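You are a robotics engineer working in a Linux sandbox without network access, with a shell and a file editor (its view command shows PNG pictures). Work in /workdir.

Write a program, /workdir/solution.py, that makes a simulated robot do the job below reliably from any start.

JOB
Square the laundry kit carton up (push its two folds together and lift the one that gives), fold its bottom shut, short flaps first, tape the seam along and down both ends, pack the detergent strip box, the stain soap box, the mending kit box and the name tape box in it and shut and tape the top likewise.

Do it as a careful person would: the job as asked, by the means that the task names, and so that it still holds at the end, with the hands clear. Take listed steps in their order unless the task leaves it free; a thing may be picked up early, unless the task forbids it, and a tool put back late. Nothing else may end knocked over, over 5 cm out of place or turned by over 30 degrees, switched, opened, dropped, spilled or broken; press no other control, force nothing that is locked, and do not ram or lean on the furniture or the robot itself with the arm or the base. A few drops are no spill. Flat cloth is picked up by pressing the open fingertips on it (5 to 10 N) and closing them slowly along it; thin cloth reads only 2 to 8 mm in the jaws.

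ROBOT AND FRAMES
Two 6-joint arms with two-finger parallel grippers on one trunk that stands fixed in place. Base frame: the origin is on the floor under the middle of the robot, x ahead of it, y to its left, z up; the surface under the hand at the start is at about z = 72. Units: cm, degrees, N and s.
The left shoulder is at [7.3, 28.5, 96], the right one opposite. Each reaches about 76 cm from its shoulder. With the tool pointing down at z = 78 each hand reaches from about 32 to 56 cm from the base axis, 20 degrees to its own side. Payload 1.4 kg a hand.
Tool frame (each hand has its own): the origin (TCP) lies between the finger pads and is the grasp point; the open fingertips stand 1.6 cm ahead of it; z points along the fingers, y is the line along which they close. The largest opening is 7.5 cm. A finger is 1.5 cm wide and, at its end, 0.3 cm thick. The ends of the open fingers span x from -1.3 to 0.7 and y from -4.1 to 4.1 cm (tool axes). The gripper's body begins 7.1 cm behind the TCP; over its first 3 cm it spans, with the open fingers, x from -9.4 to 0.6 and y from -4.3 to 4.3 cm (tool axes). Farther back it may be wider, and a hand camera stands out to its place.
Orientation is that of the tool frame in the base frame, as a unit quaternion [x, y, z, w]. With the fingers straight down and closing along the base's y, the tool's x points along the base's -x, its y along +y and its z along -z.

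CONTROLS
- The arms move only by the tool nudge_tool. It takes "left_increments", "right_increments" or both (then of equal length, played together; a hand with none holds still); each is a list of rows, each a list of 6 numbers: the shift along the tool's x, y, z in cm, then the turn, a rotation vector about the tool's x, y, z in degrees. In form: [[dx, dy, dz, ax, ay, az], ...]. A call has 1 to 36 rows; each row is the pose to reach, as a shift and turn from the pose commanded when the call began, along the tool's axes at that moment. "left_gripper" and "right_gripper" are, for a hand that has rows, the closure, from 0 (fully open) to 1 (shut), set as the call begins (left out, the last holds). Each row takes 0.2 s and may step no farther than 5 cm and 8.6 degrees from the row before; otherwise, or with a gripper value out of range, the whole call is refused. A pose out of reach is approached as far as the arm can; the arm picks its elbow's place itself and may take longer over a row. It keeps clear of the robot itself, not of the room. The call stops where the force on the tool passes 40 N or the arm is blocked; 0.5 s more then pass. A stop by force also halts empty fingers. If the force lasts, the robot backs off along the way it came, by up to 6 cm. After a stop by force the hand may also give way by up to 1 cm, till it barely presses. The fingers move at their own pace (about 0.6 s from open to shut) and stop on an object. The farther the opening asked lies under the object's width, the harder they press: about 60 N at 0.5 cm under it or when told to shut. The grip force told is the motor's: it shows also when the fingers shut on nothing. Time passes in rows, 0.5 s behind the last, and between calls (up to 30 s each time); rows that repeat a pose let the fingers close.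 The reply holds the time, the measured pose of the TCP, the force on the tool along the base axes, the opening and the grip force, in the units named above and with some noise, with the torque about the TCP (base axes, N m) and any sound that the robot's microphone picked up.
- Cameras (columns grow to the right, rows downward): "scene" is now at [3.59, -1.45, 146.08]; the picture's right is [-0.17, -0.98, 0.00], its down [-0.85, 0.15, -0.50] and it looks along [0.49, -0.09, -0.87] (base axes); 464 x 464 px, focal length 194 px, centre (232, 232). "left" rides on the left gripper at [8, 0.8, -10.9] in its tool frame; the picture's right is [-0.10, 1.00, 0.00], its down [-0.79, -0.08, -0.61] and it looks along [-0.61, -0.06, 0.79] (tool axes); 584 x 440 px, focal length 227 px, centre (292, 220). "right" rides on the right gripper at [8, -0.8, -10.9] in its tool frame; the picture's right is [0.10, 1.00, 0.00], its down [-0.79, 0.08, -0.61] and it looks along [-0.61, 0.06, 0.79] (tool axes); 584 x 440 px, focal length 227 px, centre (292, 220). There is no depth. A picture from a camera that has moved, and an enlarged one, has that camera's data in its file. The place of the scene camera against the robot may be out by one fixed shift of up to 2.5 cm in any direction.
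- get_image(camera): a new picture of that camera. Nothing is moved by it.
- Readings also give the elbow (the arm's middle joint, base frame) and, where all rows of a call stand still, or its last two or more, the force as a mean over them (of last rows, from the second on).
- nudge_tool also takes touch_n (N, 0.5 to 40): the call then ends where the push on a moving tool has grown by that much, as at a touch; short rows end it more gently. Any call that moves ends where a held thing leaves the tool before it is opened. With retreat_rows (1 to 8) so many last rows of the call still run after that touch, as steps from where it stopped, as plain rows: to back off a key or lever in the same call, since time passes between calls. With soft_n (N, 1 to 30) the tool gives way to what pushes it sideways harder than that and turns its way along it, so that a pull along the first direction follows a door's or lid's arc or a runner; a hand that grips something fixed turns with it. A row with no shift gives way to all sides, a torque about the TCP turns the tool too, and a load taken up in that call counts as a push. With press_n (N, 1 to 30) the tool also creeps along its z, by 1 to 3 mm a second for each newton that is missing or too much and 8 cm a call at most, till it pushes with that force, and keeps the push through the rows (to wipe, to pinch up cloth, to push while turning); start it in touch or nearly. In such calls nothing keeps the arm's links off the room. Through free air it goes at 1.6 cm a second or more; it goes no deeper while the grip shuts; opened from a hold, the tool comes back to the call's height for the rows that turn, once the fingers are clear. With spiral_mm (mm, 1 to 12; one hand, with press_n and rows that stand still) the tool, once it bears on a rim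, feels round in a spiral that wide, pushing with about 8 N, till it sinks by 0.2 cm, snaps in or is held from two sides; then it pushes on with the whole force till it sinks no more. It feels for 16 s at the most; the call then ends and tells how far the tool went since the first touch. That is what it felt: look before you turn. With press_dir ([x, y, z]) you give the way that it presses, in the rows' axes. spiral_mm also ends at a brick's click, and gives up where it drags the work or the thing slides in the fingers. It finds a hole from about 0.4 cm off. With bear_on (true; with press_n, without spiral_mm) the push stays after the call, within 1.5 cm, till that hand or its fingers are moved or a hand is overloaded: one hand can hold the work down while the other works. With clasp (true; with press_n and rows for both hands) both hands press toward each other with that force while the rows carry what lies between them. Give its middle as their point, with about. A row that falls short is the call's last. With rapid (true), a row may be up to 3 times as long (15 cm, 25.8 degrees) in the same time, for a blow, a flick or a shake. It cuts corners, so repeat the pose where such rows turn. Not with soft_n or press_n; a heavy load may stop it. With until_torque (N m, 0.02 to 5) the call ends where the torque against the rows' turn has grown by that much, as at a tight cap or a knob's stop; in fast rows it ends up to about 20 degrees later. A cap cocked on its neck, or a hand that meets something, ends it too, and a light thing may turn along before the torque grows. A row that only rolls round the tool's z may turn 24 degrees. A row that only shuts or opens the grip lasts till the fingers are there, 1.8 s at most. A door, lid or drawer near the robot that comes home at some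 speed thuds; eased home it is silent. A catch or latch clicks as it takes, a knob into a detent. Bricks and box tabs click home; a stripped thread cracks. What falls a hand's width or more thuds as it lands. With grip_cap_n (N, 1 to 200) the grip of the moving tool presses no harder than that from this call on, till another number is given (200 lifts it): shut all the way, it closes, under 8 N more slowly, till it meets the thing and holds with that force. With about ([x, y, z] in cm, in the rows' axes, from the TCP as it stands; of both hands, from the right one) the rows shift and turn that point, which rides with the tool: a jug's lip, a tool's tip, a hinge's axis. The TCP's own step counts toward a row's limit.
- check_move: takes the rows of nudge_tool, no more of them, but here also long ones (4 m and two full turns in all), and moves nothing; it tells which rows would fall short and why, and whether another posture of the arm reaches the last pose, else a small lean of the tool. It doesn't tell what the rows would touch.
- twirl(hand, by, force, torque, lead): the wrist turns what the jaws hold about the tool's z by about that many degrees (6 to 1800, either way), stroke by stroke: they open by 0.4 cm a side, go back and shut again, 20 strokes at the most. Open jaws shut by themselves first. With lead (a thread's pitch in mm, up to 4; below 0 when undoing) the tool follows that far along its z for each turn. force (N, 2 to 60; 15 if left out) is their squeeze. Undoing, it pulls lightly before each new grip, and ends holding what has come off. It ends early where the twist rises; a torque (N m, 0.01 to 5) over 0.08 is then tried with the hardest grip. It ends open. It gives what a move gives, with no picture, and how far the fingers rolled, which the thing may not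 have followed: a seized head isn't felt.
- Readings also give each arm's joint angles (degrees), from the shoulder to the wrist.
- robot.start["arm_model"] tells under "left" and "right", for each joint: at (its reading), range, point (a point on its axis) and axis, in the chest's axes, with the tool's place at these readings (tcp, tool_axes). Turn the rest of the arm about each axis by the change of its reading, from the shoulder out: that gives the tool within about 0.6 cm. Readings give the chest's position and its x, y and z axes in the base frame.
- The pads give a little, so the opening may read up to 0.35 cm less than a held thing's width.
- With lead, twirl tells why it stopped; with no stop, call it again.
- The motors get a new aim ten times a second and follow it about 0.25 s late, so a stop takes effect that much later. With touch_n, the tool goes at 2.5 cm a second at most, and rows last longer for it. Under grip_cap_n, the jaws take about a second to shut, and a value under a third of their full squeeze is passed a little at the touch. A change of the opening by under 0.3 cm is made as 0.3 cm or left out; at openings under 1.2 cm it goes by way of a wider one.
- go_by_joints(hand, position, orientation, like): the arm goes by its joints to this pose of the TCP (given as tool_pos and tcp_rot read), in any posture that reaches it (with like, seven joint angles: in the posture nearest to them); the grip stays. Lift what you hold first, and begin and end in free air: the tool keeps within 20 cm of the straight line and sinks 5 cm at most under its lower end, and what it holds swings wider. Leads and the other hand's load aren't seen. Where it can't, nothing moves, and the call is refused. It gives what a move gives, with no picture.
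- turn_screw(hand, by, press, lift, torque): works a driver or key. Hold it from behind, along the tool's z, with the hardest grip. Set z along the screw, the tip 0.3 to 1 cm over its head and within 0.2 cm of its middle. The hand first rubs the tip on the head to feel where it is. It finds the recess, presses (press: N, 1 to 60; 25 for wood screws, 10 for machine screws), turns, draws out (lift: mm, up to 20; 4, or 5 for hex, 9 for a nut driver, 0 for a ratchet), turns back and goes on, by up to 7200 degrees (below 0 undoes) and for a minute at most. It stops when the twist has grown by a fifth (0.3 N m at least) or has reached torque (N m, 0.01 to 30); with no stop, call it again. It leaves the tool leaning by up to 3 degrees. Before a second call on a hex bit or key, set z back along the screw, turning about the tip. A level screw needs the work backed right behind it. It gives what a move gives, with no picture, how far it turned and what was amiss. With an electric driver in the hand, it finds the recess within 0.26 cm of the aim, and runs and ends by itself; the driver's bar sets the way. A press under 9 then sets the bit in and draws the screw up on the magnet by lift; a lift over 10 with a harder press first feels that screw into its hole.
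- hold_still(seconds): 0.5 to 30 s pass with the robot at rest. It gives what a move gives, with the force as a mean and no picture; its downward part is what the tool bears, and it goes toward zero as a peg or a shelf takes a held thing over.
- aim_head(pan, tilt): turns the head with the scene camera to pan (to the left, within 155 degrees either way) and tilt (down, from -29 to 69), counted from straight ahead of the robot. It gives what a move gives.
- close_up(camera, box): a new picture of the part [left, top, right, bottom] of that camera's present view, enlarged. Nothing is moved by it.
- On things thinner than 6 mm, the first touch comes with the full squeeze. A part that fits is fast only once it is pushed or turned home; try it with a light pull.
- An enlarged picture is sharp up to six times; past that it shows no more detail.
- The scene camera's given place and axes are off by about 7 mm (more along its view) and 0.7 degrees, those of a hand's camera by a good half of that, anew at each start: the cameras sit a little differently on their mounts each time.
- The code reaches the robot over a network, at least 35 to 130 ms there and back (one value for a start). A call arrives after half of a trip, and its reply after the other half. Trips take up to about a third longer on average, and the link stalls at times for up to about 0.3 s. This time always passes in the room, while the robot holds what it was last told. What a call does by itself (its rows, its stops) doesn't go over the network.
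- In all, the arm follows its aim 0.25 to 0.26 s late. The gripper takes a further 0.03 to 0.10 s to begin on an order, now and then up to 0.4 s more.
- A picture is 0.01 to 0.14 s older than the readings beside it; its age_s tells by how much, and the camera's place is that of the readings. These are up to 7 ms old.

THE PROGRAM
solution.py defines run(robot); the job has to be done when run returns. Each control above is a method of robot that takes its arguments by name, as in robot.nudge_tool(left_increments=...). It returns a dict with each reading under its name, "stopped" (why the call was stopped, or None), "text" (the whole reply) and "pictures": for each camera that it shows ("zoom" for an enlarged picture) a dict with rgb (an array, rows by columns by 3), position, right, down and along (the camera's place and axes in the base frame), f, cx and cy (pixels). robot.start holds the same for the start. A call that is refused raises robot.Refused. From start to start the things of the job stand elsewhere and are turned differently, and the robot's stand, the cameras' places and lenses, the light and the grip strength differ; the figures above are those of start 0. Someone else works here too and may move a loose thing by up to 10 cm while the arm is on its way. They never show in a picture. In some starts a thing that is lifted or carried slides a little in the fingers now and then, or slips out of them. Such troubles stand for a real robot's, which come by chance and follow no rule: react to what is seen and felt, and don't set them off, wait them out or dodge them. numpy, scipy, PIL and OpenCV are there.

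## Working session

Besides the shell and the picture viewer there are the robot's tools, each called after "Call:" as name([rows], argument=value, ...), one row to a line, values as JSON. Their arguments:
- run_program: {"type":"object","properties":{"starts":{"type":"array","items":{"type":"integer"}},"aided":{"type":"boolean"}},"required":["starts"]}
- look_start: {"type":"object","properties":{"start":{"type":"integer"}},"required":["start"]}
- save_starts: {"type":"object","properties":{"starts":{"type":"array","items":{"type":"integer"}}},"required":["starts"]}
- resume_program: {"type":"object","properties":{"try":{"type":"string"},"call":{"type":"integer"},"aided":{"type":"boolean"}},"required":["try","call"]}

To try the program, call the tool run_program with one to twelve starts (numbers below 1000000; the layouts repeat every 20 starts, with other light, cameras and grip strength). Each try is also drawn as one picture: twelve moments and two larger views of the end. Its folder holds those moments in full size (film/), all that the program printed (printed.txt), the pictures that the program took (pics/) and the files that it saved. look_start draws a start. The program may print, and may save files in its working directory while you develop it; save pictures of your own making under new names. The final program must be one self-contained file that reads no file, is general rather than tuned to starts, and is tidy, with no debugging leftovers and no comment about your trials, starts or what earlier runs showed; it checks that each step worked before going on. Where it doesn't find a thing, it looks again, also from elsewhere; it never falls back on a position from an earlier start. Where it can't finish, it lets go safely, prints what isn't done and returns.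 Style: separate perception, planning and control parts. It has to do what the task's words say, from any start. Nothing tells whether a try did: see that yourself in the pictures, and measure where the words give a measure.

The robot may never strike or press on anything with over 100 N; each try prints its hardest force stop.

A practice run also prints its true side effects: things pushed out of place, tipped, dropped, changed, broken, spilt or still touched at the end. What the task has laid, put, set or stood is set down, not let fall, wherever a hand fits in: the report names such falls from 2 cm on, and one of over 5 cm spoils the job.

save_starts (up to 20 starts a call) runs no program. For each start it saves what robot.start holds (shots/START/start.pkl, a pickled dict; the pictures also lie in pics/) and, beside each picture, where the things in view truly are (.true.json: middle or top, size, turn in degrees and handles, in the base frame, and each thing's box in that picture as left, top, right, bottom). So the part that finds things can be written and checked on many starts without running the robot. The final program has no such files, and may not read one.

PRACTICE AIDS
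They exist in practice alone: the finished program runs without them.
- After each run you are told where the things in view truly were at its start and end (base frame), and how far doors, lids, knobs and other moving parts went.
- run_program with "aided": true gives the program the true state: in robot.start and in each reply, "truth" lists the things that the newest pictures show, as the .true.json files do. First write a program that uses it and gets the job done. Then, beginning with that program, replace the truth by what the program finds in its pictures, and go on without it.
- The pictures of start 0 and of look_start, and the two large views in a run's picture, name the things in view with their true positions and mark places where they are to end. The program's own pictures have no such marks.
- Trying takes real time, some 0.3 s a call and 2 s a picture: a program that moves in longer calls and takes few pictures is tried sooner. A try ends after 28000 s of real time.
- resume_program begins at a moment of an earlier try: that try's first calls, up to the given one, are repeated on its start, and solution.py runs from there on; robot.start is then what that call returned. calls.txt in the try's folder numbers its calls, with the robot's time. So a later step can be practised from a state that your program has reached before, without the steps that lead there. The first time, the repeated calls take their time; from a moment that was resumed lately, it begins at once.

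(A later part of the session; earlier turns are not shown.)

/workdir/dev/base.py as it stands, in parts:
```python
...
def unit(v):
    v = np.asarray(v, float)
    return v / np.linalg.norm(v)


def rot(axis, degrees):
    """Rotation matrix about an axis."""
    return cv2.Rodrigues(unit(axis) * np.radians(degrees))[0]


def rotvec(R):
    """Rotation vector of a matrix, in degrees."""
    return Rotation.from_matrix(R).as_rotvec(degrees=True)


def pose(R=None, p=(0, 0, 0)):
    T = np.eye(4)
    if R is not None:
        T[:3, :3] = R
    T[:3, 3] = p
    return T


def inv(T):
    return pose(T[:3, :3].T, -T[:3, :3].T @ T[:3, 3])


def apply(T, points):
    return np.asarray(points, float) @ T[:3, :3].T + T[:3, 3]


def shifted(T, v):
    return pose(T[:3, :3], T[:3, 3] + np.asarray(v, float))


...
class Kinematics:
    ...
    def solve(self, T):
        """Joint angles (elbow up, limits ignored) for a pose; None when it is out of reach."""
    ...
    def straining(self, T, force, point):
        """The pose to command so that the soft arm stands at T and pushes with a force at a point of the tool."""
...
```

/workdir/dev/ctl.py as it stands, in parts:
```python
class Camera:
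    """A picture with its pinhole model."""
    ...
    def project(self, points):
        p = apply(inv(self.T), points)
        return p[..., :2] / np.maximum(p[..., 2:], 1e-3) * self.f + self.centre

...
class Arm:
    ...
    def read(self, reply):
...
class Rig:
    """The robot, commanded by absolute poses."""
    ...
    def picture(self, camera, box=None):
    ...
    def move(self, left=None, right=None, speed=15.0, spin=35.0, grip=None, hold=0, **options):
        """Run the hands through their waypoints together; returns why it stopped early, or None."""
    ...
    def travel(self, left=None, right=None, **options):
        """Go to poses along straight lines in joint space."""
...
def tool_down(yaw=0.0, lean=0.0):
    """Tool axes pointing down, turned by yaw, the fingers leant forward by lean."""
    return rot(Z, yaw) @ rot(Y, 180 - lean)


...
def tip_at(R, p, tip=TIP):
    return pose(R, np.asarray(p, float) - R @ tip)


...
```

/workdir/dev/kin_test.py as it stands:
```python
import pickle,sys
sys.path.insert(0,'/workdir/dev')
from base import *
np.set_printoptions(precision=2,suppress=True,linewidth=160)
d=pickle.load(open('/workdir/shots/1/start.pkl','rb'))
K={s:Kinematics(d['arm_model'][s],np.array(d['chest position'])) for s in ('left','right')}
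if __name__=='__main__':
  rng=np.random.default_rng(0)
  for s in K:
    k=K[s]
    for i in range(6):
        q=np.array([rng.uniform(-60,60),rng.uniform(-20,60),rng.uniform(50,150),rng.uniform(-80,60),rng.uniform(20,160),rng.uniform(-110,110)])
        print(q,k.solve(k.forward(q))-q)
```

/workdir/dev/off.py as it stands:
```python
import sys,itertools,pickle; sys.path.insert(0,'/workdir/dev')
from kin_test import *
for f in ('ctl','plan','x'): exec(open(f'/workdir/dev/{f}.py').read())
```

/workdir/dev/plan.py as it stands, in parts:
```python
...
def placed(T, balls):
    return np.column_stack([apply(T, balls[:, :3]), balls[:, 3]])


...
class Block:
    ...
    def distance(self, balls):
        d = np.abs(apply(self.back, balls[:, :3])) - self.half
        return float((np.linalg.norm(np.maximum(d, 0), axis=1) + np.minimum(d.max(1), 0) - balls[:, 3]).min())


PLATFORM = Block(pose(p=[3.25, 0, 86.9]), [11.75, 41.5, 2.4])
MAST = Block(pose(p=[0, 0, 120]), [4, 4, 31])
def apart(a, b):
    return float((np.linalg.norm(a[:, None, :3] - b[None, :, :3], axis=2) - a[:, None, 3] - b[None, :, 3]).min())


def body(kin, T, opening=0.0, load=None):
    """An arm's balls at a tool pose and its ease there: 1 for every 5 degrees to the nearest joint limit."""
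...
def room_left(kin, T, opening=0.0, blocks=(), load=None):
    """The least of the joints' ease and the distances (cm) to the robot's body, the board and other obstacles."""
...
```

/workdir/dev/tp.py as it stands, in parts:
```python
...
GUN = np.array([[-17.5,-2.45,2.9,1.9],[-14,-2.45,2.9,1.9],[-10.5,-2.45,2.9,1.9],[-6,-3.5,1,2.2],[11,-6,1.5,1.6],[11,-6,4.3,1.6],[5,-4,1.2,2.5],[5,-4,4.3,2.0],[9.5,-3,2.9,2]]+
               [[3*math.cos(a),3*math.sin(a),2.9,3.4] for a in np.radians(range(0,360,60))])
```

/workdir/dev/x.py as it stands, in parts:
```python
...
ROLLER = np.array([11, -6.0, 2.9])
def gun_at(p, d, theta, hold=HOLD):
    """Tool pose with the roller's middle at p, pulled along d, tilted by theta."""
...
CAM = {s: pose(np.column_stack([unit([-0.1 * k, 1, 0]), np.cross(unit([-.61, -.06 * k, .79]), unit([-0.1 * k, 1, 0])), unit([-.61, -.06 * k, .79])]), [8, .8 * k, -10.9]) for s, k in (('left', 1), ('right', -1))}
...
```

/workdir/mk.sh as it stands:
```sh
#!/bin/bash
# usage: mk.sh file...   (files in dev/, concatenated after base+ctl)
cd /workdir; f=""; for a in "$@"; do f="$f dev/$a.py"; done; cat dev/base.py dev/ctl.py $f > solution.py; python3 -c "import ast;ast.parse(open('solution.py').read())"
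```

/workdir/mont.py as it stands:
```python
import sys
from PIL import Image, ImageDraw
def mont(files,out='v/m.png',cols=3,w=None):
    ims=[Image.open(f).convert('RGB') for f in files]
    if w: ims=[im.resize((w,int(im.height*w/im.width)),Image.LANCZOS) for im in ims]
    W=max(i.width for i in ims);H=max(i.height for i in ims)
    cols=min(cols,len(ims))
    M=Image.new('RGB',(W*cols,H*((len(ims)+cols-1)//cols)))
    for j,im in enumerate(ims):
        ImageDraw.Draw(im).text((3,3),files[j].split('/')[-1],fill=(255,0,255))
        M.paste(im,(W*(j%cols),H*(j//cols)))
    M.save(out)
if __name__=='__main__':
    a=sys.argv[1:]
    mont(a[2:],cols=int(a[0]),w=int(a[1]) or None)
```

Call:
resume_program(try="059_start18", call=113, aided=true)

```text
start 18: the program ran to its end; ended at 378 s after 22 calls; force stops 0; side effects: lk gun is still touched; picture: runs/062_start18/film.png
truly, at the start (base frame, cm): laundry kit carton middle [39.0, 2.3, 73.1], turned -91.0 degrees; detergent strip box middle [47.8, 25.2, 74.3], turned 122.0 degrees; laundry kit carton inside top [34.5, 2.4, 80.7], turned -91.0 degrees; stain soap box middle [35.4, 24.9, 74.4], turned 117.0 degrees; mending kit box middle [35.3, 35.8, 74.0], turned 173.0 degrees; name tape box middle [27.8, 27.0, 74.1], turned -94.0 degrees; laundry kit carton left bottom flap middle [30.5, 5.9, 73.7], turned to 0.0 degrees (shut 90.0, open 0.0); laundry kit carton front bottom flap middle [30.1, 2.4, 73.1], turned to 0.0 degrees (shut 90.0, open 0.0); laundry kit carton left wall middle [39.0, 5.8, 73.7], turned to 2.0 degrees (shut 90.0, open 0.0); laundry kit carton back bottom flap middle [29.9, -12.6, 74.0], turned to 0.0 degrees (shut 90.0, open 0.0); black work board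 middle [39.8, -6.2, 72.4], turned -91.0 degrees; laundry kit carton back wall middle [38.7, -12.7, 74.0], turned to 178.0 degrees (shut 90.0, open 0.0); laundry kit carton left top flap middle [47.5, 5.7, 73.7], turned to 0.0 degrees (shut 90.0, open 0.0); laundry kit carton front top flap middle [47.8, 2.2, 73.1], turned to 0.0 degrees (shut 90.0, open 0.0); laundry kit carton back top flap middle [47.6, -12.8, 74.0], turned to 0.0 degrees (shut 90.0, open 0.0)
truly, at the end (base frame, cm): laundry kit carton middle [34.6, -16.5, 85.5], turned -69.0 degrees; detergent strip box middle [47.8, 25.2, 74.3], turned 122.0 degrees; laundry kit carton inside top [41.8, -13.8, 90.0], turned -69.0 degrees; stain soap box middle [35.3, 25.0, 74.4], turned 117.0 degrees; mending kit box middle [35.3, 35.8, 74.0], turned 173.0 degrees; name tape box middle [27.8, 27.0, 74.1], turned -94.0 degrees; red tape gun middle [49.5, -39.7, 115.9], turned -59.0 degrees; laundry kit carton right bottom flap middle [44.5, -20.9, 89.6], turned to 98.9 degrees (shut 90.0, open 0.0); laundry kit carton right wall middle [45.8, -24.4, 85.5], turned to 88.7 degrees (shut 90.0, open 0.0); laundry kit carton left wall middle [37.9, -3.5, 85.5], turned to 88.7 degrees (shut 90.0, open 0.0); laundry kit carton back bottom flap middle [45.5, -12.7, 90.6], turned to 90.5 degrees (shut 90.0, open 0.0); laundry kit carton front bottom flap middle [38.2, -15.2, 90.6], turned to 90.4 degrees (shut 90.0, open 0.0); laundry kit carton left bottom flap middle [39.2, -7.1, 90.0], turned to 93.2 degrees (shut 90.0, open 0.0); laundry kit carton left top flap middle [37.9, -3.6, 77.1], turned to 1.3 degrees (shut 90.0, open 0.0); laundry kit carton back wall middle [49.1, -11.4, 85.5], turned to 91.3 degrees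 (shut 90.0, open 0.0)
truly, parts that move: laundry kit carton left bottom flap turns from 90 (shut) to 0 (open) degrees: 0 at the start, 0 to 93.2 on the way, 93.2 at the end; laundry kit carton front bottom flap turns from 90 (shut) to 0 (open) degrees: 0 at the start, 0 to 90.4 on the way, 90.4 at the end; laundry kit carton left wall turns from 90 (shut) to 0 (open) degrees: 2 at the start, 2 to 88.7 on the way, 88.7 at the end; laundry kit carton back bottom flap turns from 90 (shut) to 0 (open) degrees: 0 at the start, 0 to 90.5 on the way, 90.5 at the end; laundry kit carton back wall turns from 90 (shut) to 0 (open) degrees: 178 at the start, 91.3 to 178 on the way, 91.3 at the end; laundry kit carton left top flap turns from 90 (shut) to 0 (open) degrees: 0 at the start, 0 to 1.4 on the way, 1.3 at the end; laundry kit carton front top flap turns from 90 (shut) to 0 (open) degrees: 0 at the start, 0 to 1.3 on the way, 1.3 at the end; laundry kit carton back top flap turns from 90 (shut) to 0 (open) degrees: 0 at the start, 0 to 0.4 on the way, 0.4 at the end
ramp of force
8 1.5 n=116 roller [ 7.82 -0.35  0.09] th=61 C[-0.  0.] tip0  f[-0.1 -1.8  1.8] 
7 2.5 n=117 roller [ 6.81 -0.22  0.11] th=61 C[-0.  0.] tip0  f[-0.2 -1.8  0.8] 
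6 3.5 n=118 roller [ 5.84 -0.22  0.11] th=61 C[-0.  0.] tip0  f[-0.7 -2.9  1.2] 
5 4.5 n=119 roller [ 5.   -0.15  0.07] th=61 C[-0.  0.] tip-0  f[-0.8 -3.4 -0.1] rip
4 5.5 n=120 roller [ 3.85 -0.14  0.06] th=62 C[-0.  0.] tip-0  f[-0.9 -3.6 -0.2] 
3 6.5 n=121 roller [ 3.01 -0.22  0.07] th=61 C[-0.  0.] tip-0  f[-1.2 -3.9 -1.1] rip
2 7.5 n=122 roller [ 1.85 -0.22  0.06] th=62 C[-0.  0.] tip-0  f[-1.3 -3.9 -0.9] rip
up n=123 roller [ 2.07  0.24 13.44] th=62 C[-0.  0.] tip-0  f[ 0.2 -2.4  2.3] snap
wall
(-14, -0.5, 43) n=125 roller [-13.98   0.07   0.61] th=44 C[-0.  0.] tip-0  f[-3.4 -2.   4.8] 
(-13, -0.5, 43) n=126 roller [-13.07   0.01   0.54] th=44 C[-0.  0.] tip-0  f[-3.2 -1.6  4.6] 
(-12, -0.5, 43) n=127 roller [-11.98  -0.04   0.54] th=44 C[-0.  0.] tip-0  f[-3.2 -1.6  4.5] 
(-11, -0.5, 43) n=128 roller [-11.01  -0.01   0.45] th=44 C[-0.  0.] tip-0  f[-2.4 -1.5  3.4] 
(-11, -2, 43) n=129 roller [-11.43   0.36  -0.81] th=45 C[ 0.2 -0.1] tip-0  f[-1.3 -1.7  2. ] 
(-11, -4, 43) n=130 roller [-11.35   0.28  -2.79] th=44 C[ 0.3 -0.1] tip-0  f[-2.1 -2.   3. ] 
(-11, -6, 43) n=131 roller [-11.46   0.24  -4.78] th=44 C[ 0.3 -0.1] tip-0  f[-2.5 -2.4  3.7] 
(-16, -6, 43) n=132 roller [-16.3    0.53  -4.56] th=44 C[ 0.3 -0.1] tip-0  f[-0.9 -2.2  0.4] 
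away n=133 roller [24.04 -0.23  9.41] th=81 C[ 0.3 -0.1] tip-0  f[ 0.9 -2.  -1.1] 
== MARK done 135
```

View /workdir/runs/062_start18/a0.png

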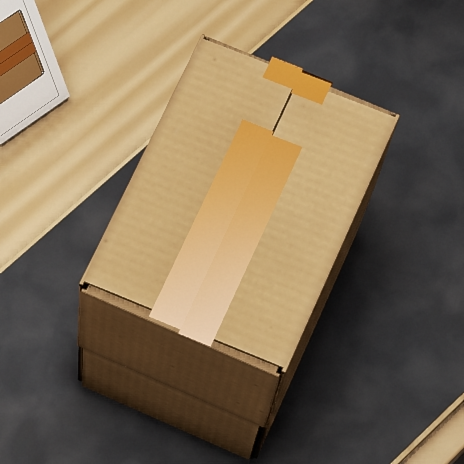

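```bash
cd /workdir; cat > dev/s_half.py <<'EOF'
exec(open('/workdir/dev/off.py').read())
for f in ('y','tp'): exec(open(f'/workdir/dev/{f}.py').read())
k,kl=K['right'],K['left']
PATH=((16,-5.5,84,0,0),(12.6,-5.5,84,-6,0),(13,1.5,84,0,0),(8,1.25,82,-1,-9),(-2,1.25,80,-1,-9),(-2,13,80,0,0))
def score(S,hold,top,v=False):
    d=-S[:3,0]; RT=apply(inv(hold),ROLLER); GT=apply(inv(hold),[-1,-1,2.9]); worst=99; B=[]
    load=placed(inv(hold),GUN)
    for a,z,th,fa,fz in PATH:
        T=gun_at(apply(S,[a,0,top+z]),d,th,hold)
        C=k.straining(k.straining(T,4.7*Z,GT),S[:3,:3]@[fa,0,fz],RT)
        q=k.solve(C); b,_=body(k,T,2.2,load)
        if q is None or b is None: return -99,[]
        m=min(np.minimum(q-k.range[:,0],k.range[:,1]-q).min(),q[2]-25,(min(q[4],180-q[4])-12),(PLATFORM.distance(b)-1)*4,(MAST.distance(b)-1)*4)
        if v: print(top,a,z,th,q.round(0),round(m))
        worst=min(worst,m); B.append(b)
    return worst,B
def holder(S,top,B):
    best=(-99,)
    for dy in (-20,0,20):
        for lean in (30,45,60):
            T=S@tip_at(tool_down(dy,lean),[-7.5,0,top]); b,e=body(kl,T,7.5)
            if b is None: continue
            best=max(best,(round(min(e*2,PLATFORM.distance(b),min(apart(b[2:],x) for x in B[:5])),1),dy,lean))
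    return best
for c in ((35,-2),(39,-5),(34,-10),(38,-10),(35,-18)):
    for l in (-30,-10):
        row=[]
        for az in (0,-15,-30,-45,-60,-75):
            S=pose(rot(Z,az),[*c,72.9]); hold=pose(tool_down(180,l),[-9,-2.45,2.3])
            r=[score(S,hold,t) for t in (17.86,10.46)]
            row.append(f"{az}:{r[0][0]:.0f}/{r[1][0]:.0f} {holder(S,17.86,r[0][1]) if r[0][1] else ''}")
        print(c,l,' '.join(row))
EOF
python3 dev/s_half.py | sed 's/np.float64//g'
```

```text
(35, -2) -30 0:-99/21  -15:27/29 (2.6, 0, 45) -30:32/40 (2.6, 0, 45) -45:30/51 (4.5, -20, 60) -60:21/43 (5.7, 0, 60) -75:-99/34 
(35, -2) -10 0:4/4 (2.6, 0, 45) -15:15/15 (2.6, 0, 45) -30:29/29 (2.6, 0, 45) -45:44/33 (4.5, -20, 60) -60:36/23 (5.7, 0, 60) -75:28/16 (5.7, 0, 60)
(39, -5) -30 0:-99/12  -15:15/25 (2.7, 0, 45) -30:28/35 (4.5, -20, 60) -45:29/48 (4.8, 0, 60) -60:22/48 (5.7, 0, 60) -75:3/41 (5.7, 0, 60)
(39, -5) -10 0:-1/-1 (2.6, 0, 45) -15:10/10 (2.7, 0, 45) -30:24/24 (4.5, -20, 60) -45:39/36 (4.8, 0, 60) -60:41/29 (5.7, 0, 60) -75:34/22 (5.7, 0, 60)
(34, -10) -30 0:-1/17 (2.6, 0, 45) -15:20/22 (2.6, 0, 45) -30:29/30 (2.6, 0, 45) -45:31/41 (4.5, -20, 60) -60:28/37 (4.8, 0, 60) -75:19/31 (5.7, 0, 60)
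(34, -10) -10 0:-4/-4 (2.6, 0, 45) -15:5/5 (2.6, 0, 45) -30:16/16 (2.6, 0, 45) -45:30/26 (4.5, -20, 60) -60:32/18 (4.8, 0, 60) -75:26/11 (5.7, 0, 60)
(38, -10) -30 0:-99/17  -15:17/22 (2.6, 0, 45) -30:28/30 (3.7, -20, 60) -45:32/41 (4.5, -20, 60) -60:30/45 (5.7, 0, 60) -75:23/37 (5.7, 0, 60)
(38, -10) -10 0:-4/-4 (2.6, 0, 45) -15:4/4 (2.6, 0, 45) -30:16/16 (3.7, -20, 60) -45:30/30 (4.5, -20, 60) -60:38/26 (5.7, 0, 60) -75:31/18 (5.7, 0, 60)
(35, -18) -30 0:-99/-8  -15:1/17 (2.6, 0, 45) -30:20/22 (2.6, 0, 45) -45:28/30 (4.5, -20, 60) -60:29/40 (5.7, 0, 60) -75:26/33 (5.7, 0, 60)
(35, -18) -10 0:-99/-34  -15:-4/-4 (2.6, 0, 45) -30:3/3 (2.6, 0, 45) -45:15/15 (4.5, -20, 60) -60:27/23 (5.7, 0, 60) -75:28/13 (5.7, 0, 60)
```

Call:
save_starts(starts=[20,21,22,23,24,25,26,27,28,29,30,31,32,33,34,35,36,37,38,39])

```text
shots/20: start.pkl, pics/000_scene.true.json, pics/000_right.true.json, pics/000_left.true.json
shots/21: start.pkl, pics/000_scene.true.json, pics/000_right.true.json, pics/000_left.true.json
shots/22: start.pkl, pics/000_scene.true.json, pics/000_right.true.json, pics/000_left.true.json
shots/23: start.pkl, pics/000_scene.true.json, pics/000_right.true.json, pics/000_left.true.json
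shots/24: start.pkl, pics/000_scene.true.json, pics/000_right.true.json, pics/000_left.true.json
shots/25: start.pkl, pics/000_scene.true.json, pics/000_right.true.json, pics/000_left.true.json
shots/26: start.pkl, pics/000_scene.true.json, pics/000_right.true.json, pics/000_left.true.json
shots/27: start.pkl, pics/000_scene.true.json, pics/000_right.true.json, pics/000_left.true.json
shots/28: start.pkl, pics/000_scene.true.json, pics/000_right.true.json, pics/000_left.true.json
shots/29: start.pkl, pics/000_scene.true.json, pics/000_right.true.json, pics/000_left.true.json
shots/30: start.pkl, pics/000_scene.true.json, pics/000_right.true.json, pics/000_left.true.json
shots/31: start.pkl, pics/000_scene.true.json, pics/000_right.true.json, pics/000_left.true.json
shots/32: start.pkl, pics/000_scene.true.json, pics/000_right.true.json, pics/000_left.true.json
shots/33: start.pkl, pics/000_scene.true.json, pics/000_right.true.json, pics/000_left.true.json
shots/34: start.pkl, pics/000_scene.true.json, pics/000_right.true.json, pics/000_left.true.json
shots/35: start.pkl, pics/000_scene.true.json, pics/000_right.true.json, pics/000_left.true.json
shots/36: start.pkl, pics/000_scene.true.json, pics/000_right.true.json, pics/000_left.true.json
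shots/37: start.pkl, pics/000_scene.true.json, pics/000_right.true.json, pics/000_left.true.json
shots/38: start.pkl, pics/000_scene.true.json, pics/000_right.true.json, pics/000_left.true.json
shots/39: start.pkl, pics/000_scene.true.json, pics/000_right.true.json, pics/000_left.true.json
```

```bash
cd /workdir; python3 - <<'EOF'
import pickle,numpy as np
np.set_printoptions(precision=1,suppress=True)
for i in range(20):
    s=''
    for j in (i,i+20):
        d=pickle.load(open(f'shots/{j}/start.pkl','rb')); p=d['pictures']['scene']
        b=[t for t in d.get('truth',[]) if 'board' in t['name']]
        s+=f"{j}: {np.array(p['position'])} f{p['f']:.0f} {p['rgb'].shape[:2]} {'H' if 'head pan, tilt' in d else ''}  | "
    print(s)
EOF
python3 mont.py 5 330 $(for i in $(seq 20 39); do echo shots/$i/pics/000_scene.png; done)
```

```text
0: [  3.6  -1.4 146.1] f194 (464, 464) H  | 20: [ 48.9  11.8 163.2] f590 (464, 464)   | 
1: [ -7.3  -3.2 205.7] f637 (464, 464)   | 21: [  8.6  -2.8 173.8] f506 (464, 464)   | 
2: [ 26.  -52.2 151.3] f492 (464, 464)   | 22: [ -0.  -54.2 139.7] f410 (464, 464)   | 
3: [  4.8  30.3 197.2] f637 (464, 464)   | 23: [  9.3  25.9 199.6] f637 (464, 464)   | 
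4: [  0.6 -59.5 143.9] f394 (464, 464)   | 24: [ 25.  -54.5 158.2] f536 (464, 464)   | 
5: [ 25.8 -49.8 156.4] f467 (464, 464)   | 25: [ 15.4  -3.1 168.9] f501 (464, 464)   | 
6: [  9.9  -0.  165.8] f571 (464, 464)   | 26: [ -3.5  -6.3 198.3] f637 (464, 464)   | 
7: [ 23.8 -60.2 141.5] f512 (464, 464)   | 27: [ 18.8 -56.6 144.4] f509 (464, 464)   | 
8: [ 23.5 -56.9 146.4] f627 (464, 464)   | 28: [ 30.3 -52.9 151.5] f488 (464, 464)   | 
9: [ 30.   -1.7 173. ] f521 (464, 464)   | 29: [ 37.8   6.  171.5] f403 (464, 464)   | 
10: [ 30.4  -4.1 167.9] f474 (464, 464)   | 30: [  2.5 -19.7 198.4] f637 (464, 464)   | 
11: [ 20.8 -46.7 155. ] f440 (464, 464)   | 31: [ 25.4 -60.2 144.6] f592 (464, 464)   | 
12: [ 10.9 -57.1 147. ] f468 (464, 464)   | 32: [-12.  -54.2 133.8] f440 (464, 464)   | 
13: [  3.    1.5 145.6] f189 (464, 464) H  | 33: [  2.9   0.3 145.4] f188 (464, 464) H  | 
14: [ 13.6  35.5 169.4] f396 (464, 464)   | 34: [ 20.4  35.3 171.1] f390 (464, 464)   | 
15: [  1.4   7.9 198.4] f637 (464, 464)   | 35: [  1.9 -51.9 144.6] f412 (464, 464)   | 
16: [ 15.  -46.3 155.2] f474 (464, 464)   | 36: [  3.7 -59.  139. ] f464 (464, 464)   | 
17: [  1.3  -3.3 200.6] f637 (464, 464)   | 37: [ 18.9  21.6 168.9] f460 (464, 464)   | 
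18: [  9.1  38.  202.2] f612 (464, 464)   | 38: [ 28.4  22.7 172.9] f538 (464, 464)   | 
19: [  7.2  19.9 163.8] f568 (464, 464)   | 39: [  9.6  15.4 165.6] f540 (464, 464)   | 
```

View /workdir/v/m.png

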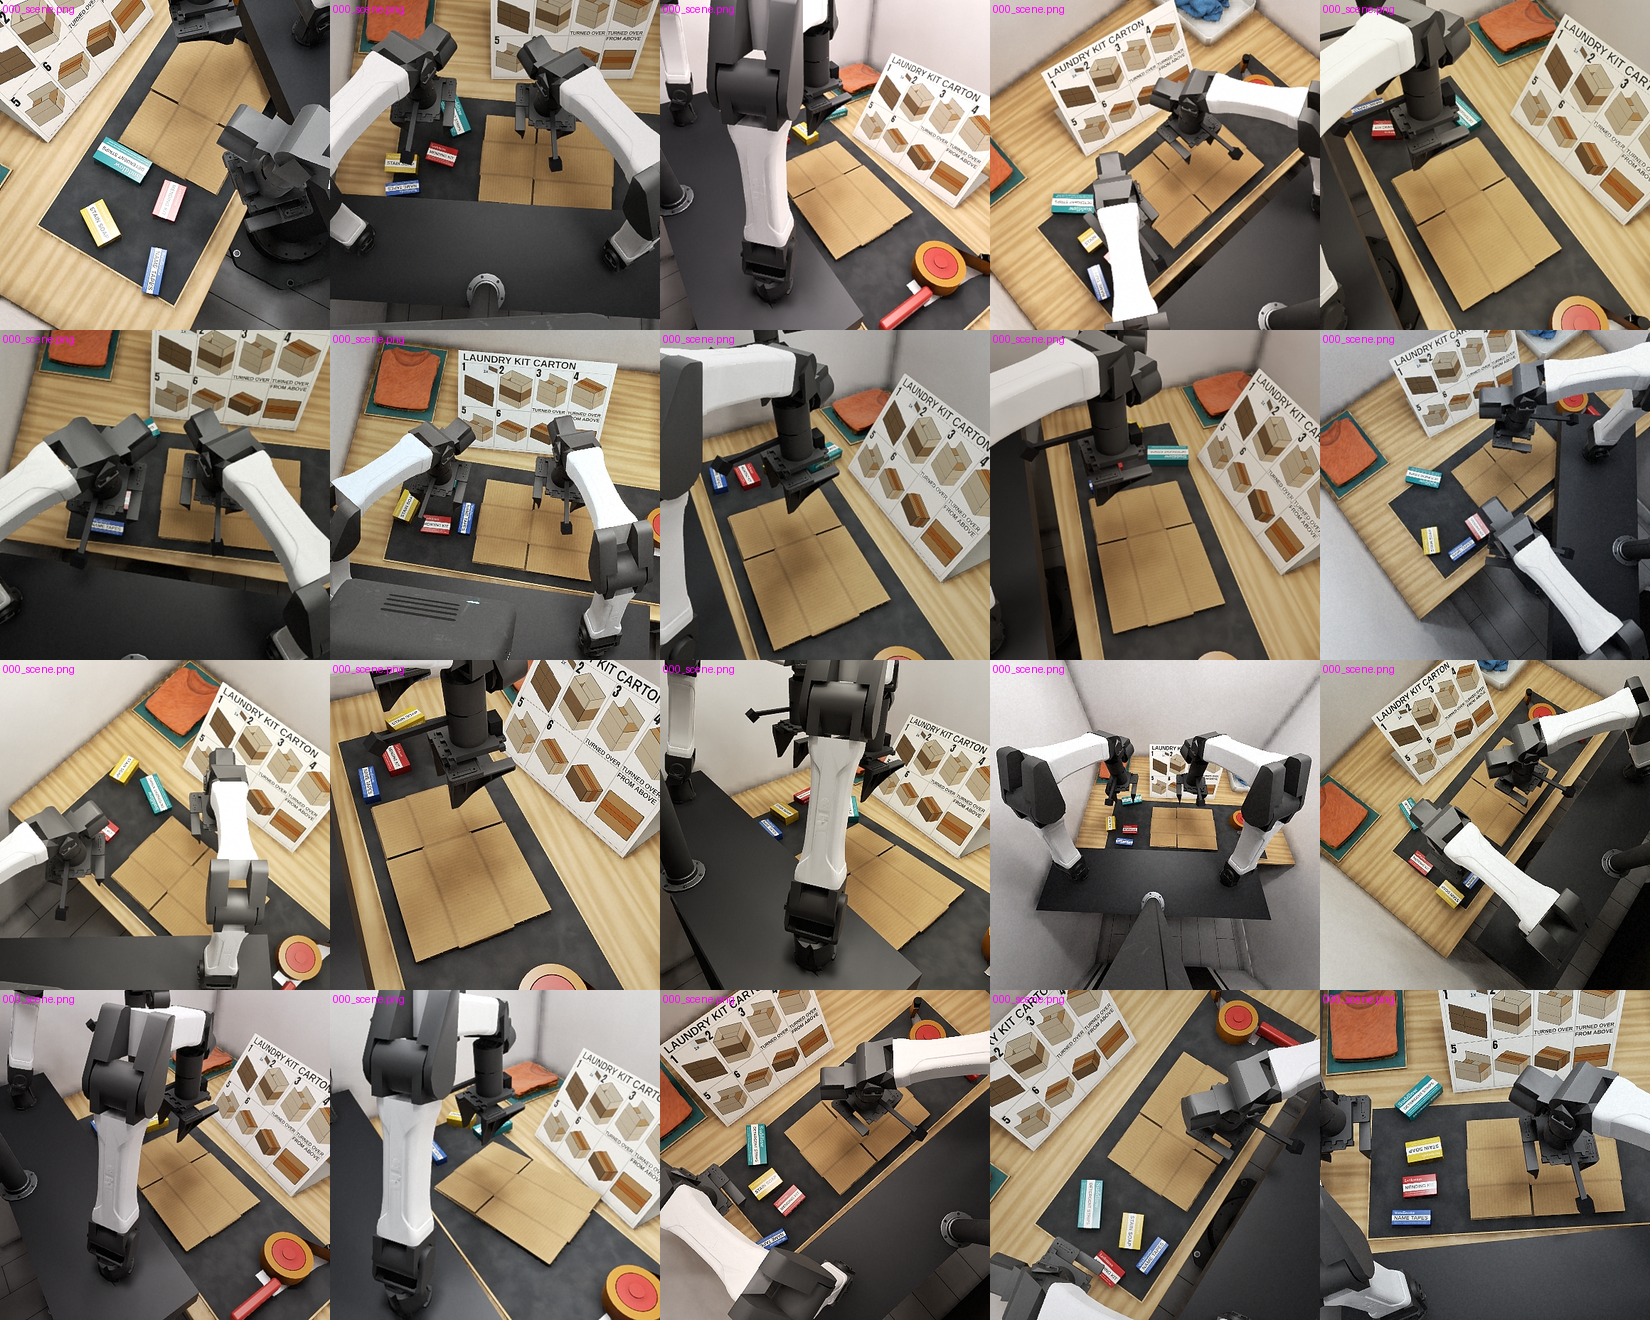

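```bash
cd /workdir; python3 - <<'EOF'
import json
d=json.load(open('shots/21/pics/000_left.true.json'))
for t in (d if isinstance(d,list) else d['things'])[:7]: print(t)
EOF
```

```text
{'name': 'laundry kit carton', 'centre': [29.7, -7.3, 73.1], 'size': [22.0, 10.1, 0.4], 'yaw': -92.0, 'tilt': 0, 'foot_top_z': [72.9, 73.2], 'box': [85, 81, 221, 157]}
{'name': 'detergent strip box', 'centre': [41.5, 12.1, 74.3], 'size': [12.0, 5.5, 2.8], 'yaw': -155.0, 'tilt': 0, 'foot_top_z': [72.9, 75.7], 'box': [243, 149, 310, 224]}
{'name': 'laundry kit carton inside', 'top': [25.2, -7.2, 80.7], 'size': [20.8, 13.8], 'yaw': -92.0}
{'name': 'stain soap box', 'centre': [26.6, 25.6, 74.4], 'size': [8.5, 5.2, 3.0], 'yaw': -90.0, 'tilt': 0, 'foot_top_z': [72.9, 75.9], 'box': [333, 47, 411, 106]}
{'name': 'mending kit box', 'centre': [29.8, 14.7, 74.0], 'size': [8.0, 5.0, 2.2], 'yaw': -103.0, 'tilt': 0, 'foot_top_z': [72.9, 75.1], 'box': [256, 88, 319, 138]}
{'name': 'name tape box', 'centre': [19.8, 24.6, 74.1], 'size': [9.0, 3.4, 2.4], 'yaw': 100.0, 'tilt': 0, 'foot_top_z': [72.9, 75.3], 'box': [321, 0, 411, 39]}
{'name': 'laundry kit carton left wall', 'centre': [29.8, -3.8, 73.7], 'moves': 'turns', 'axis': [-1.0, 0.03, 0.0], 'pivot': [29.6, -11.3, 73.8], 'now': 2.0, 'shut_open': [90.0, 0.0], 'box': [85, 85, 220, 164]}
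```

```bash
cd /workdir; cat > dev/camerr.py <<'EOF'
exec(open('/workdir/dev/off.py').read())
import json
from scipy.optimize import least_squares
def true_camera(pic,things):
    c=Camera(pic); T0=c.T.copy(); h,w=c.rgb.shape[:2]; data=[]
    for t in things:
        if 'size' in t and 'box' in t and len(t['size'])==3 and t.get('tilt',9)==0 and ('box' in t['name'] or 'board' in t['name'] or t['name']=='laundry kit carton'):
            P=apply(pose(rot(Z,t['yaw']),t['centre']),np.array(list(itertools.product((-.5,.5),repeat=3)))*t['size'])
            b=np.array(t['box'],float); ok=(b>1)&(b<np.array([w,h,w,h])-2)
            if apply(inv(T0),P)[:,2].min()>5: data.append((P,b,ok))
    def res(x):
        c.T=T0@pose(cv2.Rodrigues(np.radians(x[:3]))[0],x[3:]); r=[]
        for P,b,ok in data:
            u=c.project(P)+.5; r+=list((np.r_[u.min(0),u.max(0)]-b)[ok])
        return np.r_[r,x[:3]/10,x[3:]/2]
    s=least_squares(res,np.zeros(6),loss='soft_l1'); r=res(s.x)[:-6]
    return T0,c.T.copy(),len(r),np.sqrt(np.mean(r**2)) if len(r) else 0
if __name__=='__main__':
  for i in list(range(20,40)):
    d=pickle.load(open(f'shots/{i}/start.pkl','rb')); s=f'{i} '
    for cam in ('left','scene'):
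        th=json.load(open(f'shots/{i}/pics/000_{cam}.true.json')); th=th if isinstance(th,list) else th['things']
        T0,T1,n,e=true_camera(d['pictures'][cam],th)
        p=np.array([35,5 if cam=='left' else -5,80.])
        s+=f"{cam} n{n} e{e:.1f} rot{rotvec(T1[:3,:3]@T0[:3,:3].T).round(1)} dp{(T1[:3,3]-T0[:3,3]).round(1)} at{(apply(T1@inv(T0),p)-p).round(1)} | "
    print(s)
EOF
python3 dev/camerr.py
```

```text
20 left n19 e9.0 rot[-20.8   5.3 -18. ] dp[ 4.6 25.4  3.6] at[ 0.9 11.7  3.8] | scene n24 e6.9 rot[-8.7 17.2 -0.6] dp[27.6 12.8 -8.6] at[3.9 1.2 2.7] | 
21 left n21 e3.6 rot[-8.9  8.6  0.2] dp[5.3 6.1 1. ] at[1.1 1.8 1.4] | scene n19 e3.0 rot[ 1.2 -4.4 -4.1] dp[-10.6   1.   -2.8] at[-3.6  0.8 -0.5] | 
22 left n18 e3.1 rot[-9.  10.7 -0.7] dp[8.2 4.9 0.7] at[2.7 0.3 2.4] | scene n10 e11.9 rot[ 13.9  29.6 -27. ] dp[-14.6 -23.4  26.9] at[-23.6 -22.9  22.9] | 
23 left n23 e5.5 rot[-4.6 -2.2 -2.3] dp[0.1 1.  0. ] at[ 0.8 -2.   1.4] | scene n20 e9.6 rot[ 0.6  1.7 -5.1] dp[ 3.7 -0.4  8.8] at[-2.8 -1.1  7.8] | 
24 left n23 e5.9 rot[-2.3  2.4 -0.9] dp[0.7 1.3 1. ] at[-0.6  0.1  0.8] | scene n14 e5.9 rot[0.3 0.1 0.6] dp[-0.2 -0.1 -1. ] at[-0.9  0.4 -0.8] | 
25 left n23 e5.7 rot[-1.3  0.6  0.3] dp[0.6 1.  0.6] at[0.2 0.4 0.5] | scene n19 e18.3 rot[-3.2  0.1 -2.5] dp[0.1 5.8 1. ] at[-0.2  0.   1.2] | 
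26 left n22 e7.1 rot[-0.6  2.6 -4.1] dp[1.4 1.5 0.5] at[-0.2  0.5  0.1] | scene n19 e13.8 rot[-0.6 -2.  -0.6] dp[-4.4 -0.3 -0.7] at[-0.2 -1.8  0.7] | 
27 left n14 e16.6 rot[-20.6   6.8  -1.8] dp[ 4.9 11.5 -5.6] at[1.6 3.9 3.7] | scene n15 e5.0 rot[ 2.5 -6.3  1.8] dp[ -7.  -10.4   0.7] at[-1.8 -7.1  5.1] | 
28 left n23 e7.3 rot[-0.1  1.3 -1.9] dp[0.5 0.8 1.2] at[-0.5  0.5  1. ] | scene n19 e13.3 rot[-3.7  0.3  3.9] dp[4.3 2.3 6.2] at[ 0.8 -2.2  3.3] | 
29 left n15 e6.5 rot[-19.7   9.8 -19.6] dp[ 6.1 23.4  5.5] at[ 0.  10.   4.9] | scene n20 e1.4 rot[-8.6  7.   0.4] dp[11.  15.9 -0.8] at[0.1 2.4 2.9] | 
30 left n19 e7.3 rot[-1.2 22.6 -0.7] dp[ 8.8  2.5 30.4] at[-3.2  1.7 26.4] | scene n14 e4.8 rot[ 4.2  1.2 -7.7] dp[-4.  -1.1 11.7] at[-4.3  3.3 12.2] | 
31 left n22 e6.3 rot[-2.1  1.6  0.1] dp[1.  1.3 1.4] at[0.3 0.4 1.4] | scene n15 e2.4 rot[-4.2 -3.6  1.7] dp[-2.3  1.4  8.5] at[ 0.3 -3.2  5.2] | 
32 left n22 e6.9 rot[-0.5  3.7 -0.7] dp[2.3 1.3 0.3] at[ 0.4  0.9 -0.4] | scene n18 e6.8 rot[ 0.9 -0.3 -0.3] dp[ 0.1 -0.4 -2.9] at[ 0.7  0.1 -1.9] | 
33 left n18 e13.0 rot[-26.   12.6  -2.8] dp[ 7.5 14.7  0.4] at[1.8 4.2 7. ] | scene n20 e0.3 rot[-0.2  1.2 -0.1] dp[-0.6 -0.8 -0.2] at[-2.  -1.1 -0.9] | 
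34 left n19 e7.9 rot[-0.7  2.3 -1.2] dp[0.8 1.1 1.4] at[-0.9  0.4  1.2] | scene n16 e4.0 rot[ 0.2  1.2 -0. ] dp[ 1.2 -1.8  1.2] at[-0.7 -1.4  0.7] | 
35 left n17 e12.8 rot[-24.4  16.2  -3.6] dp[ 8.  13.5 -5.2] at[0.5 4.3 3.6] | scene n10 e6.3 rot[ 18.2 -14.5   1.8] dp[-11.2 -19.7 -33.9] at[-0.  -2.1 -6. ] | 
36 left n22 e21.4 rot[-3.   2.2  1.9] dp[1.2 1.4 0.4] at[0.6 0.2 1. ] | scene n14 e15.1 rot[-0.   0.6  0.4] dp[-2.3 -5.2  5.6] at[-3.4 -5.   5.2] | 
37 left n21 e11.7 rot[-19.3  11.    1.6] dp[ 5.2 10.5 -4.7] at[2.5 4.1 6.8] | scene n19 e3.4 rot[ 2.2  0.8 -0.5] dp[ 1.6 -3.1  3.5] at[0.2 0.2 2.3] | 
38 left n22 e22.6 rot[-9.   1.7  1.5] dp[ 1.3  4.8 -2.3] at[1.5 1.5 3.1] | scene n18 e2.0 rot[ 0.3 -0.   0.5] dp[ 0.8  0.6 -0.3] at[ 1.   1.1 -0.4] | 
39 left n17 e17.6 rot[-16.2   4.   -3. ] dp[ 5.3  9.4 -4.8] at[1.9 3.3 5.4] | scene n15 e0.4 rot[-0.9 -0.6 -0.1] dp[0.8 1.1 0.4] at[ 1.7 -0.3  1. ] | 
```

```bash
cd /workdir; cat > dev/e26.py <<'EOF'
def keep(g,name,c):
    import pickle
    cv2.imwrite(name+'.png',c.rgb[...,::-1])
    pickle.dump(dict(T=c.T,f=c.f,centre=c.centre,truth=c.truth,left=g.left.pose,right=g.right.pose,ql=g.left.q,qr=g.right.q,al=g.left.aim,ar=g.right.aim),open(name+'.pkl','wb'))

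def run(robot):
    g=Rig(robot); g.VERBOSE=False; rng=np.random.default_rng(1)
    park={'left':pose(tool_down(35,25),[28,48,102]),'right':pose(tool_down(-35,25),[28,-52,102])}
    g.move(left=shifted(g.left.aim,[0,0,102-g.left.aim[2,3]]),right=shifted(g.right.aim,[0,0,102-g.right.aim[2,3]]))
    g.travel(**park,hold=2)
    c=g.picture('scene'); keep(g,'s',c)
    at=np.array([t for t in c.truth if t['name'].endswith('left wall')][0]['centre'])+[0,-3,0]
    for side in ('left','right'):
        arm=g.arms[side]; n=0
        while n<7:
            R=tool_down(rng.uniform(-100,100),rng.uniform(-10,45))@rot(X,rng.uniform(-15,15))
            C=(pose(R)@CAM[side]); d=C[:3,:3]@unit([0,-.45,1])
            if d[2]>-.5: continue
            T=pose(R,at+d*(rng.uniform(104,116)-at[2])/d[2]-C[:3,3])
            if room_left(arm.kin,T,7.5)<3.5 or T[2,3]<92 or T[0,3]>52 or abs(arm.kin.solve(T)[0]-(-35 if side=='left' else 15))>35: continue
            g.travel(**{side:T},hold=2); keep(g,f'{side[0]}{n}',g.picture(side)); n+=1
        g.travel(**{side:park[side]})
EOF
./mk.sh plan x e26
```

```text
(no output)
```

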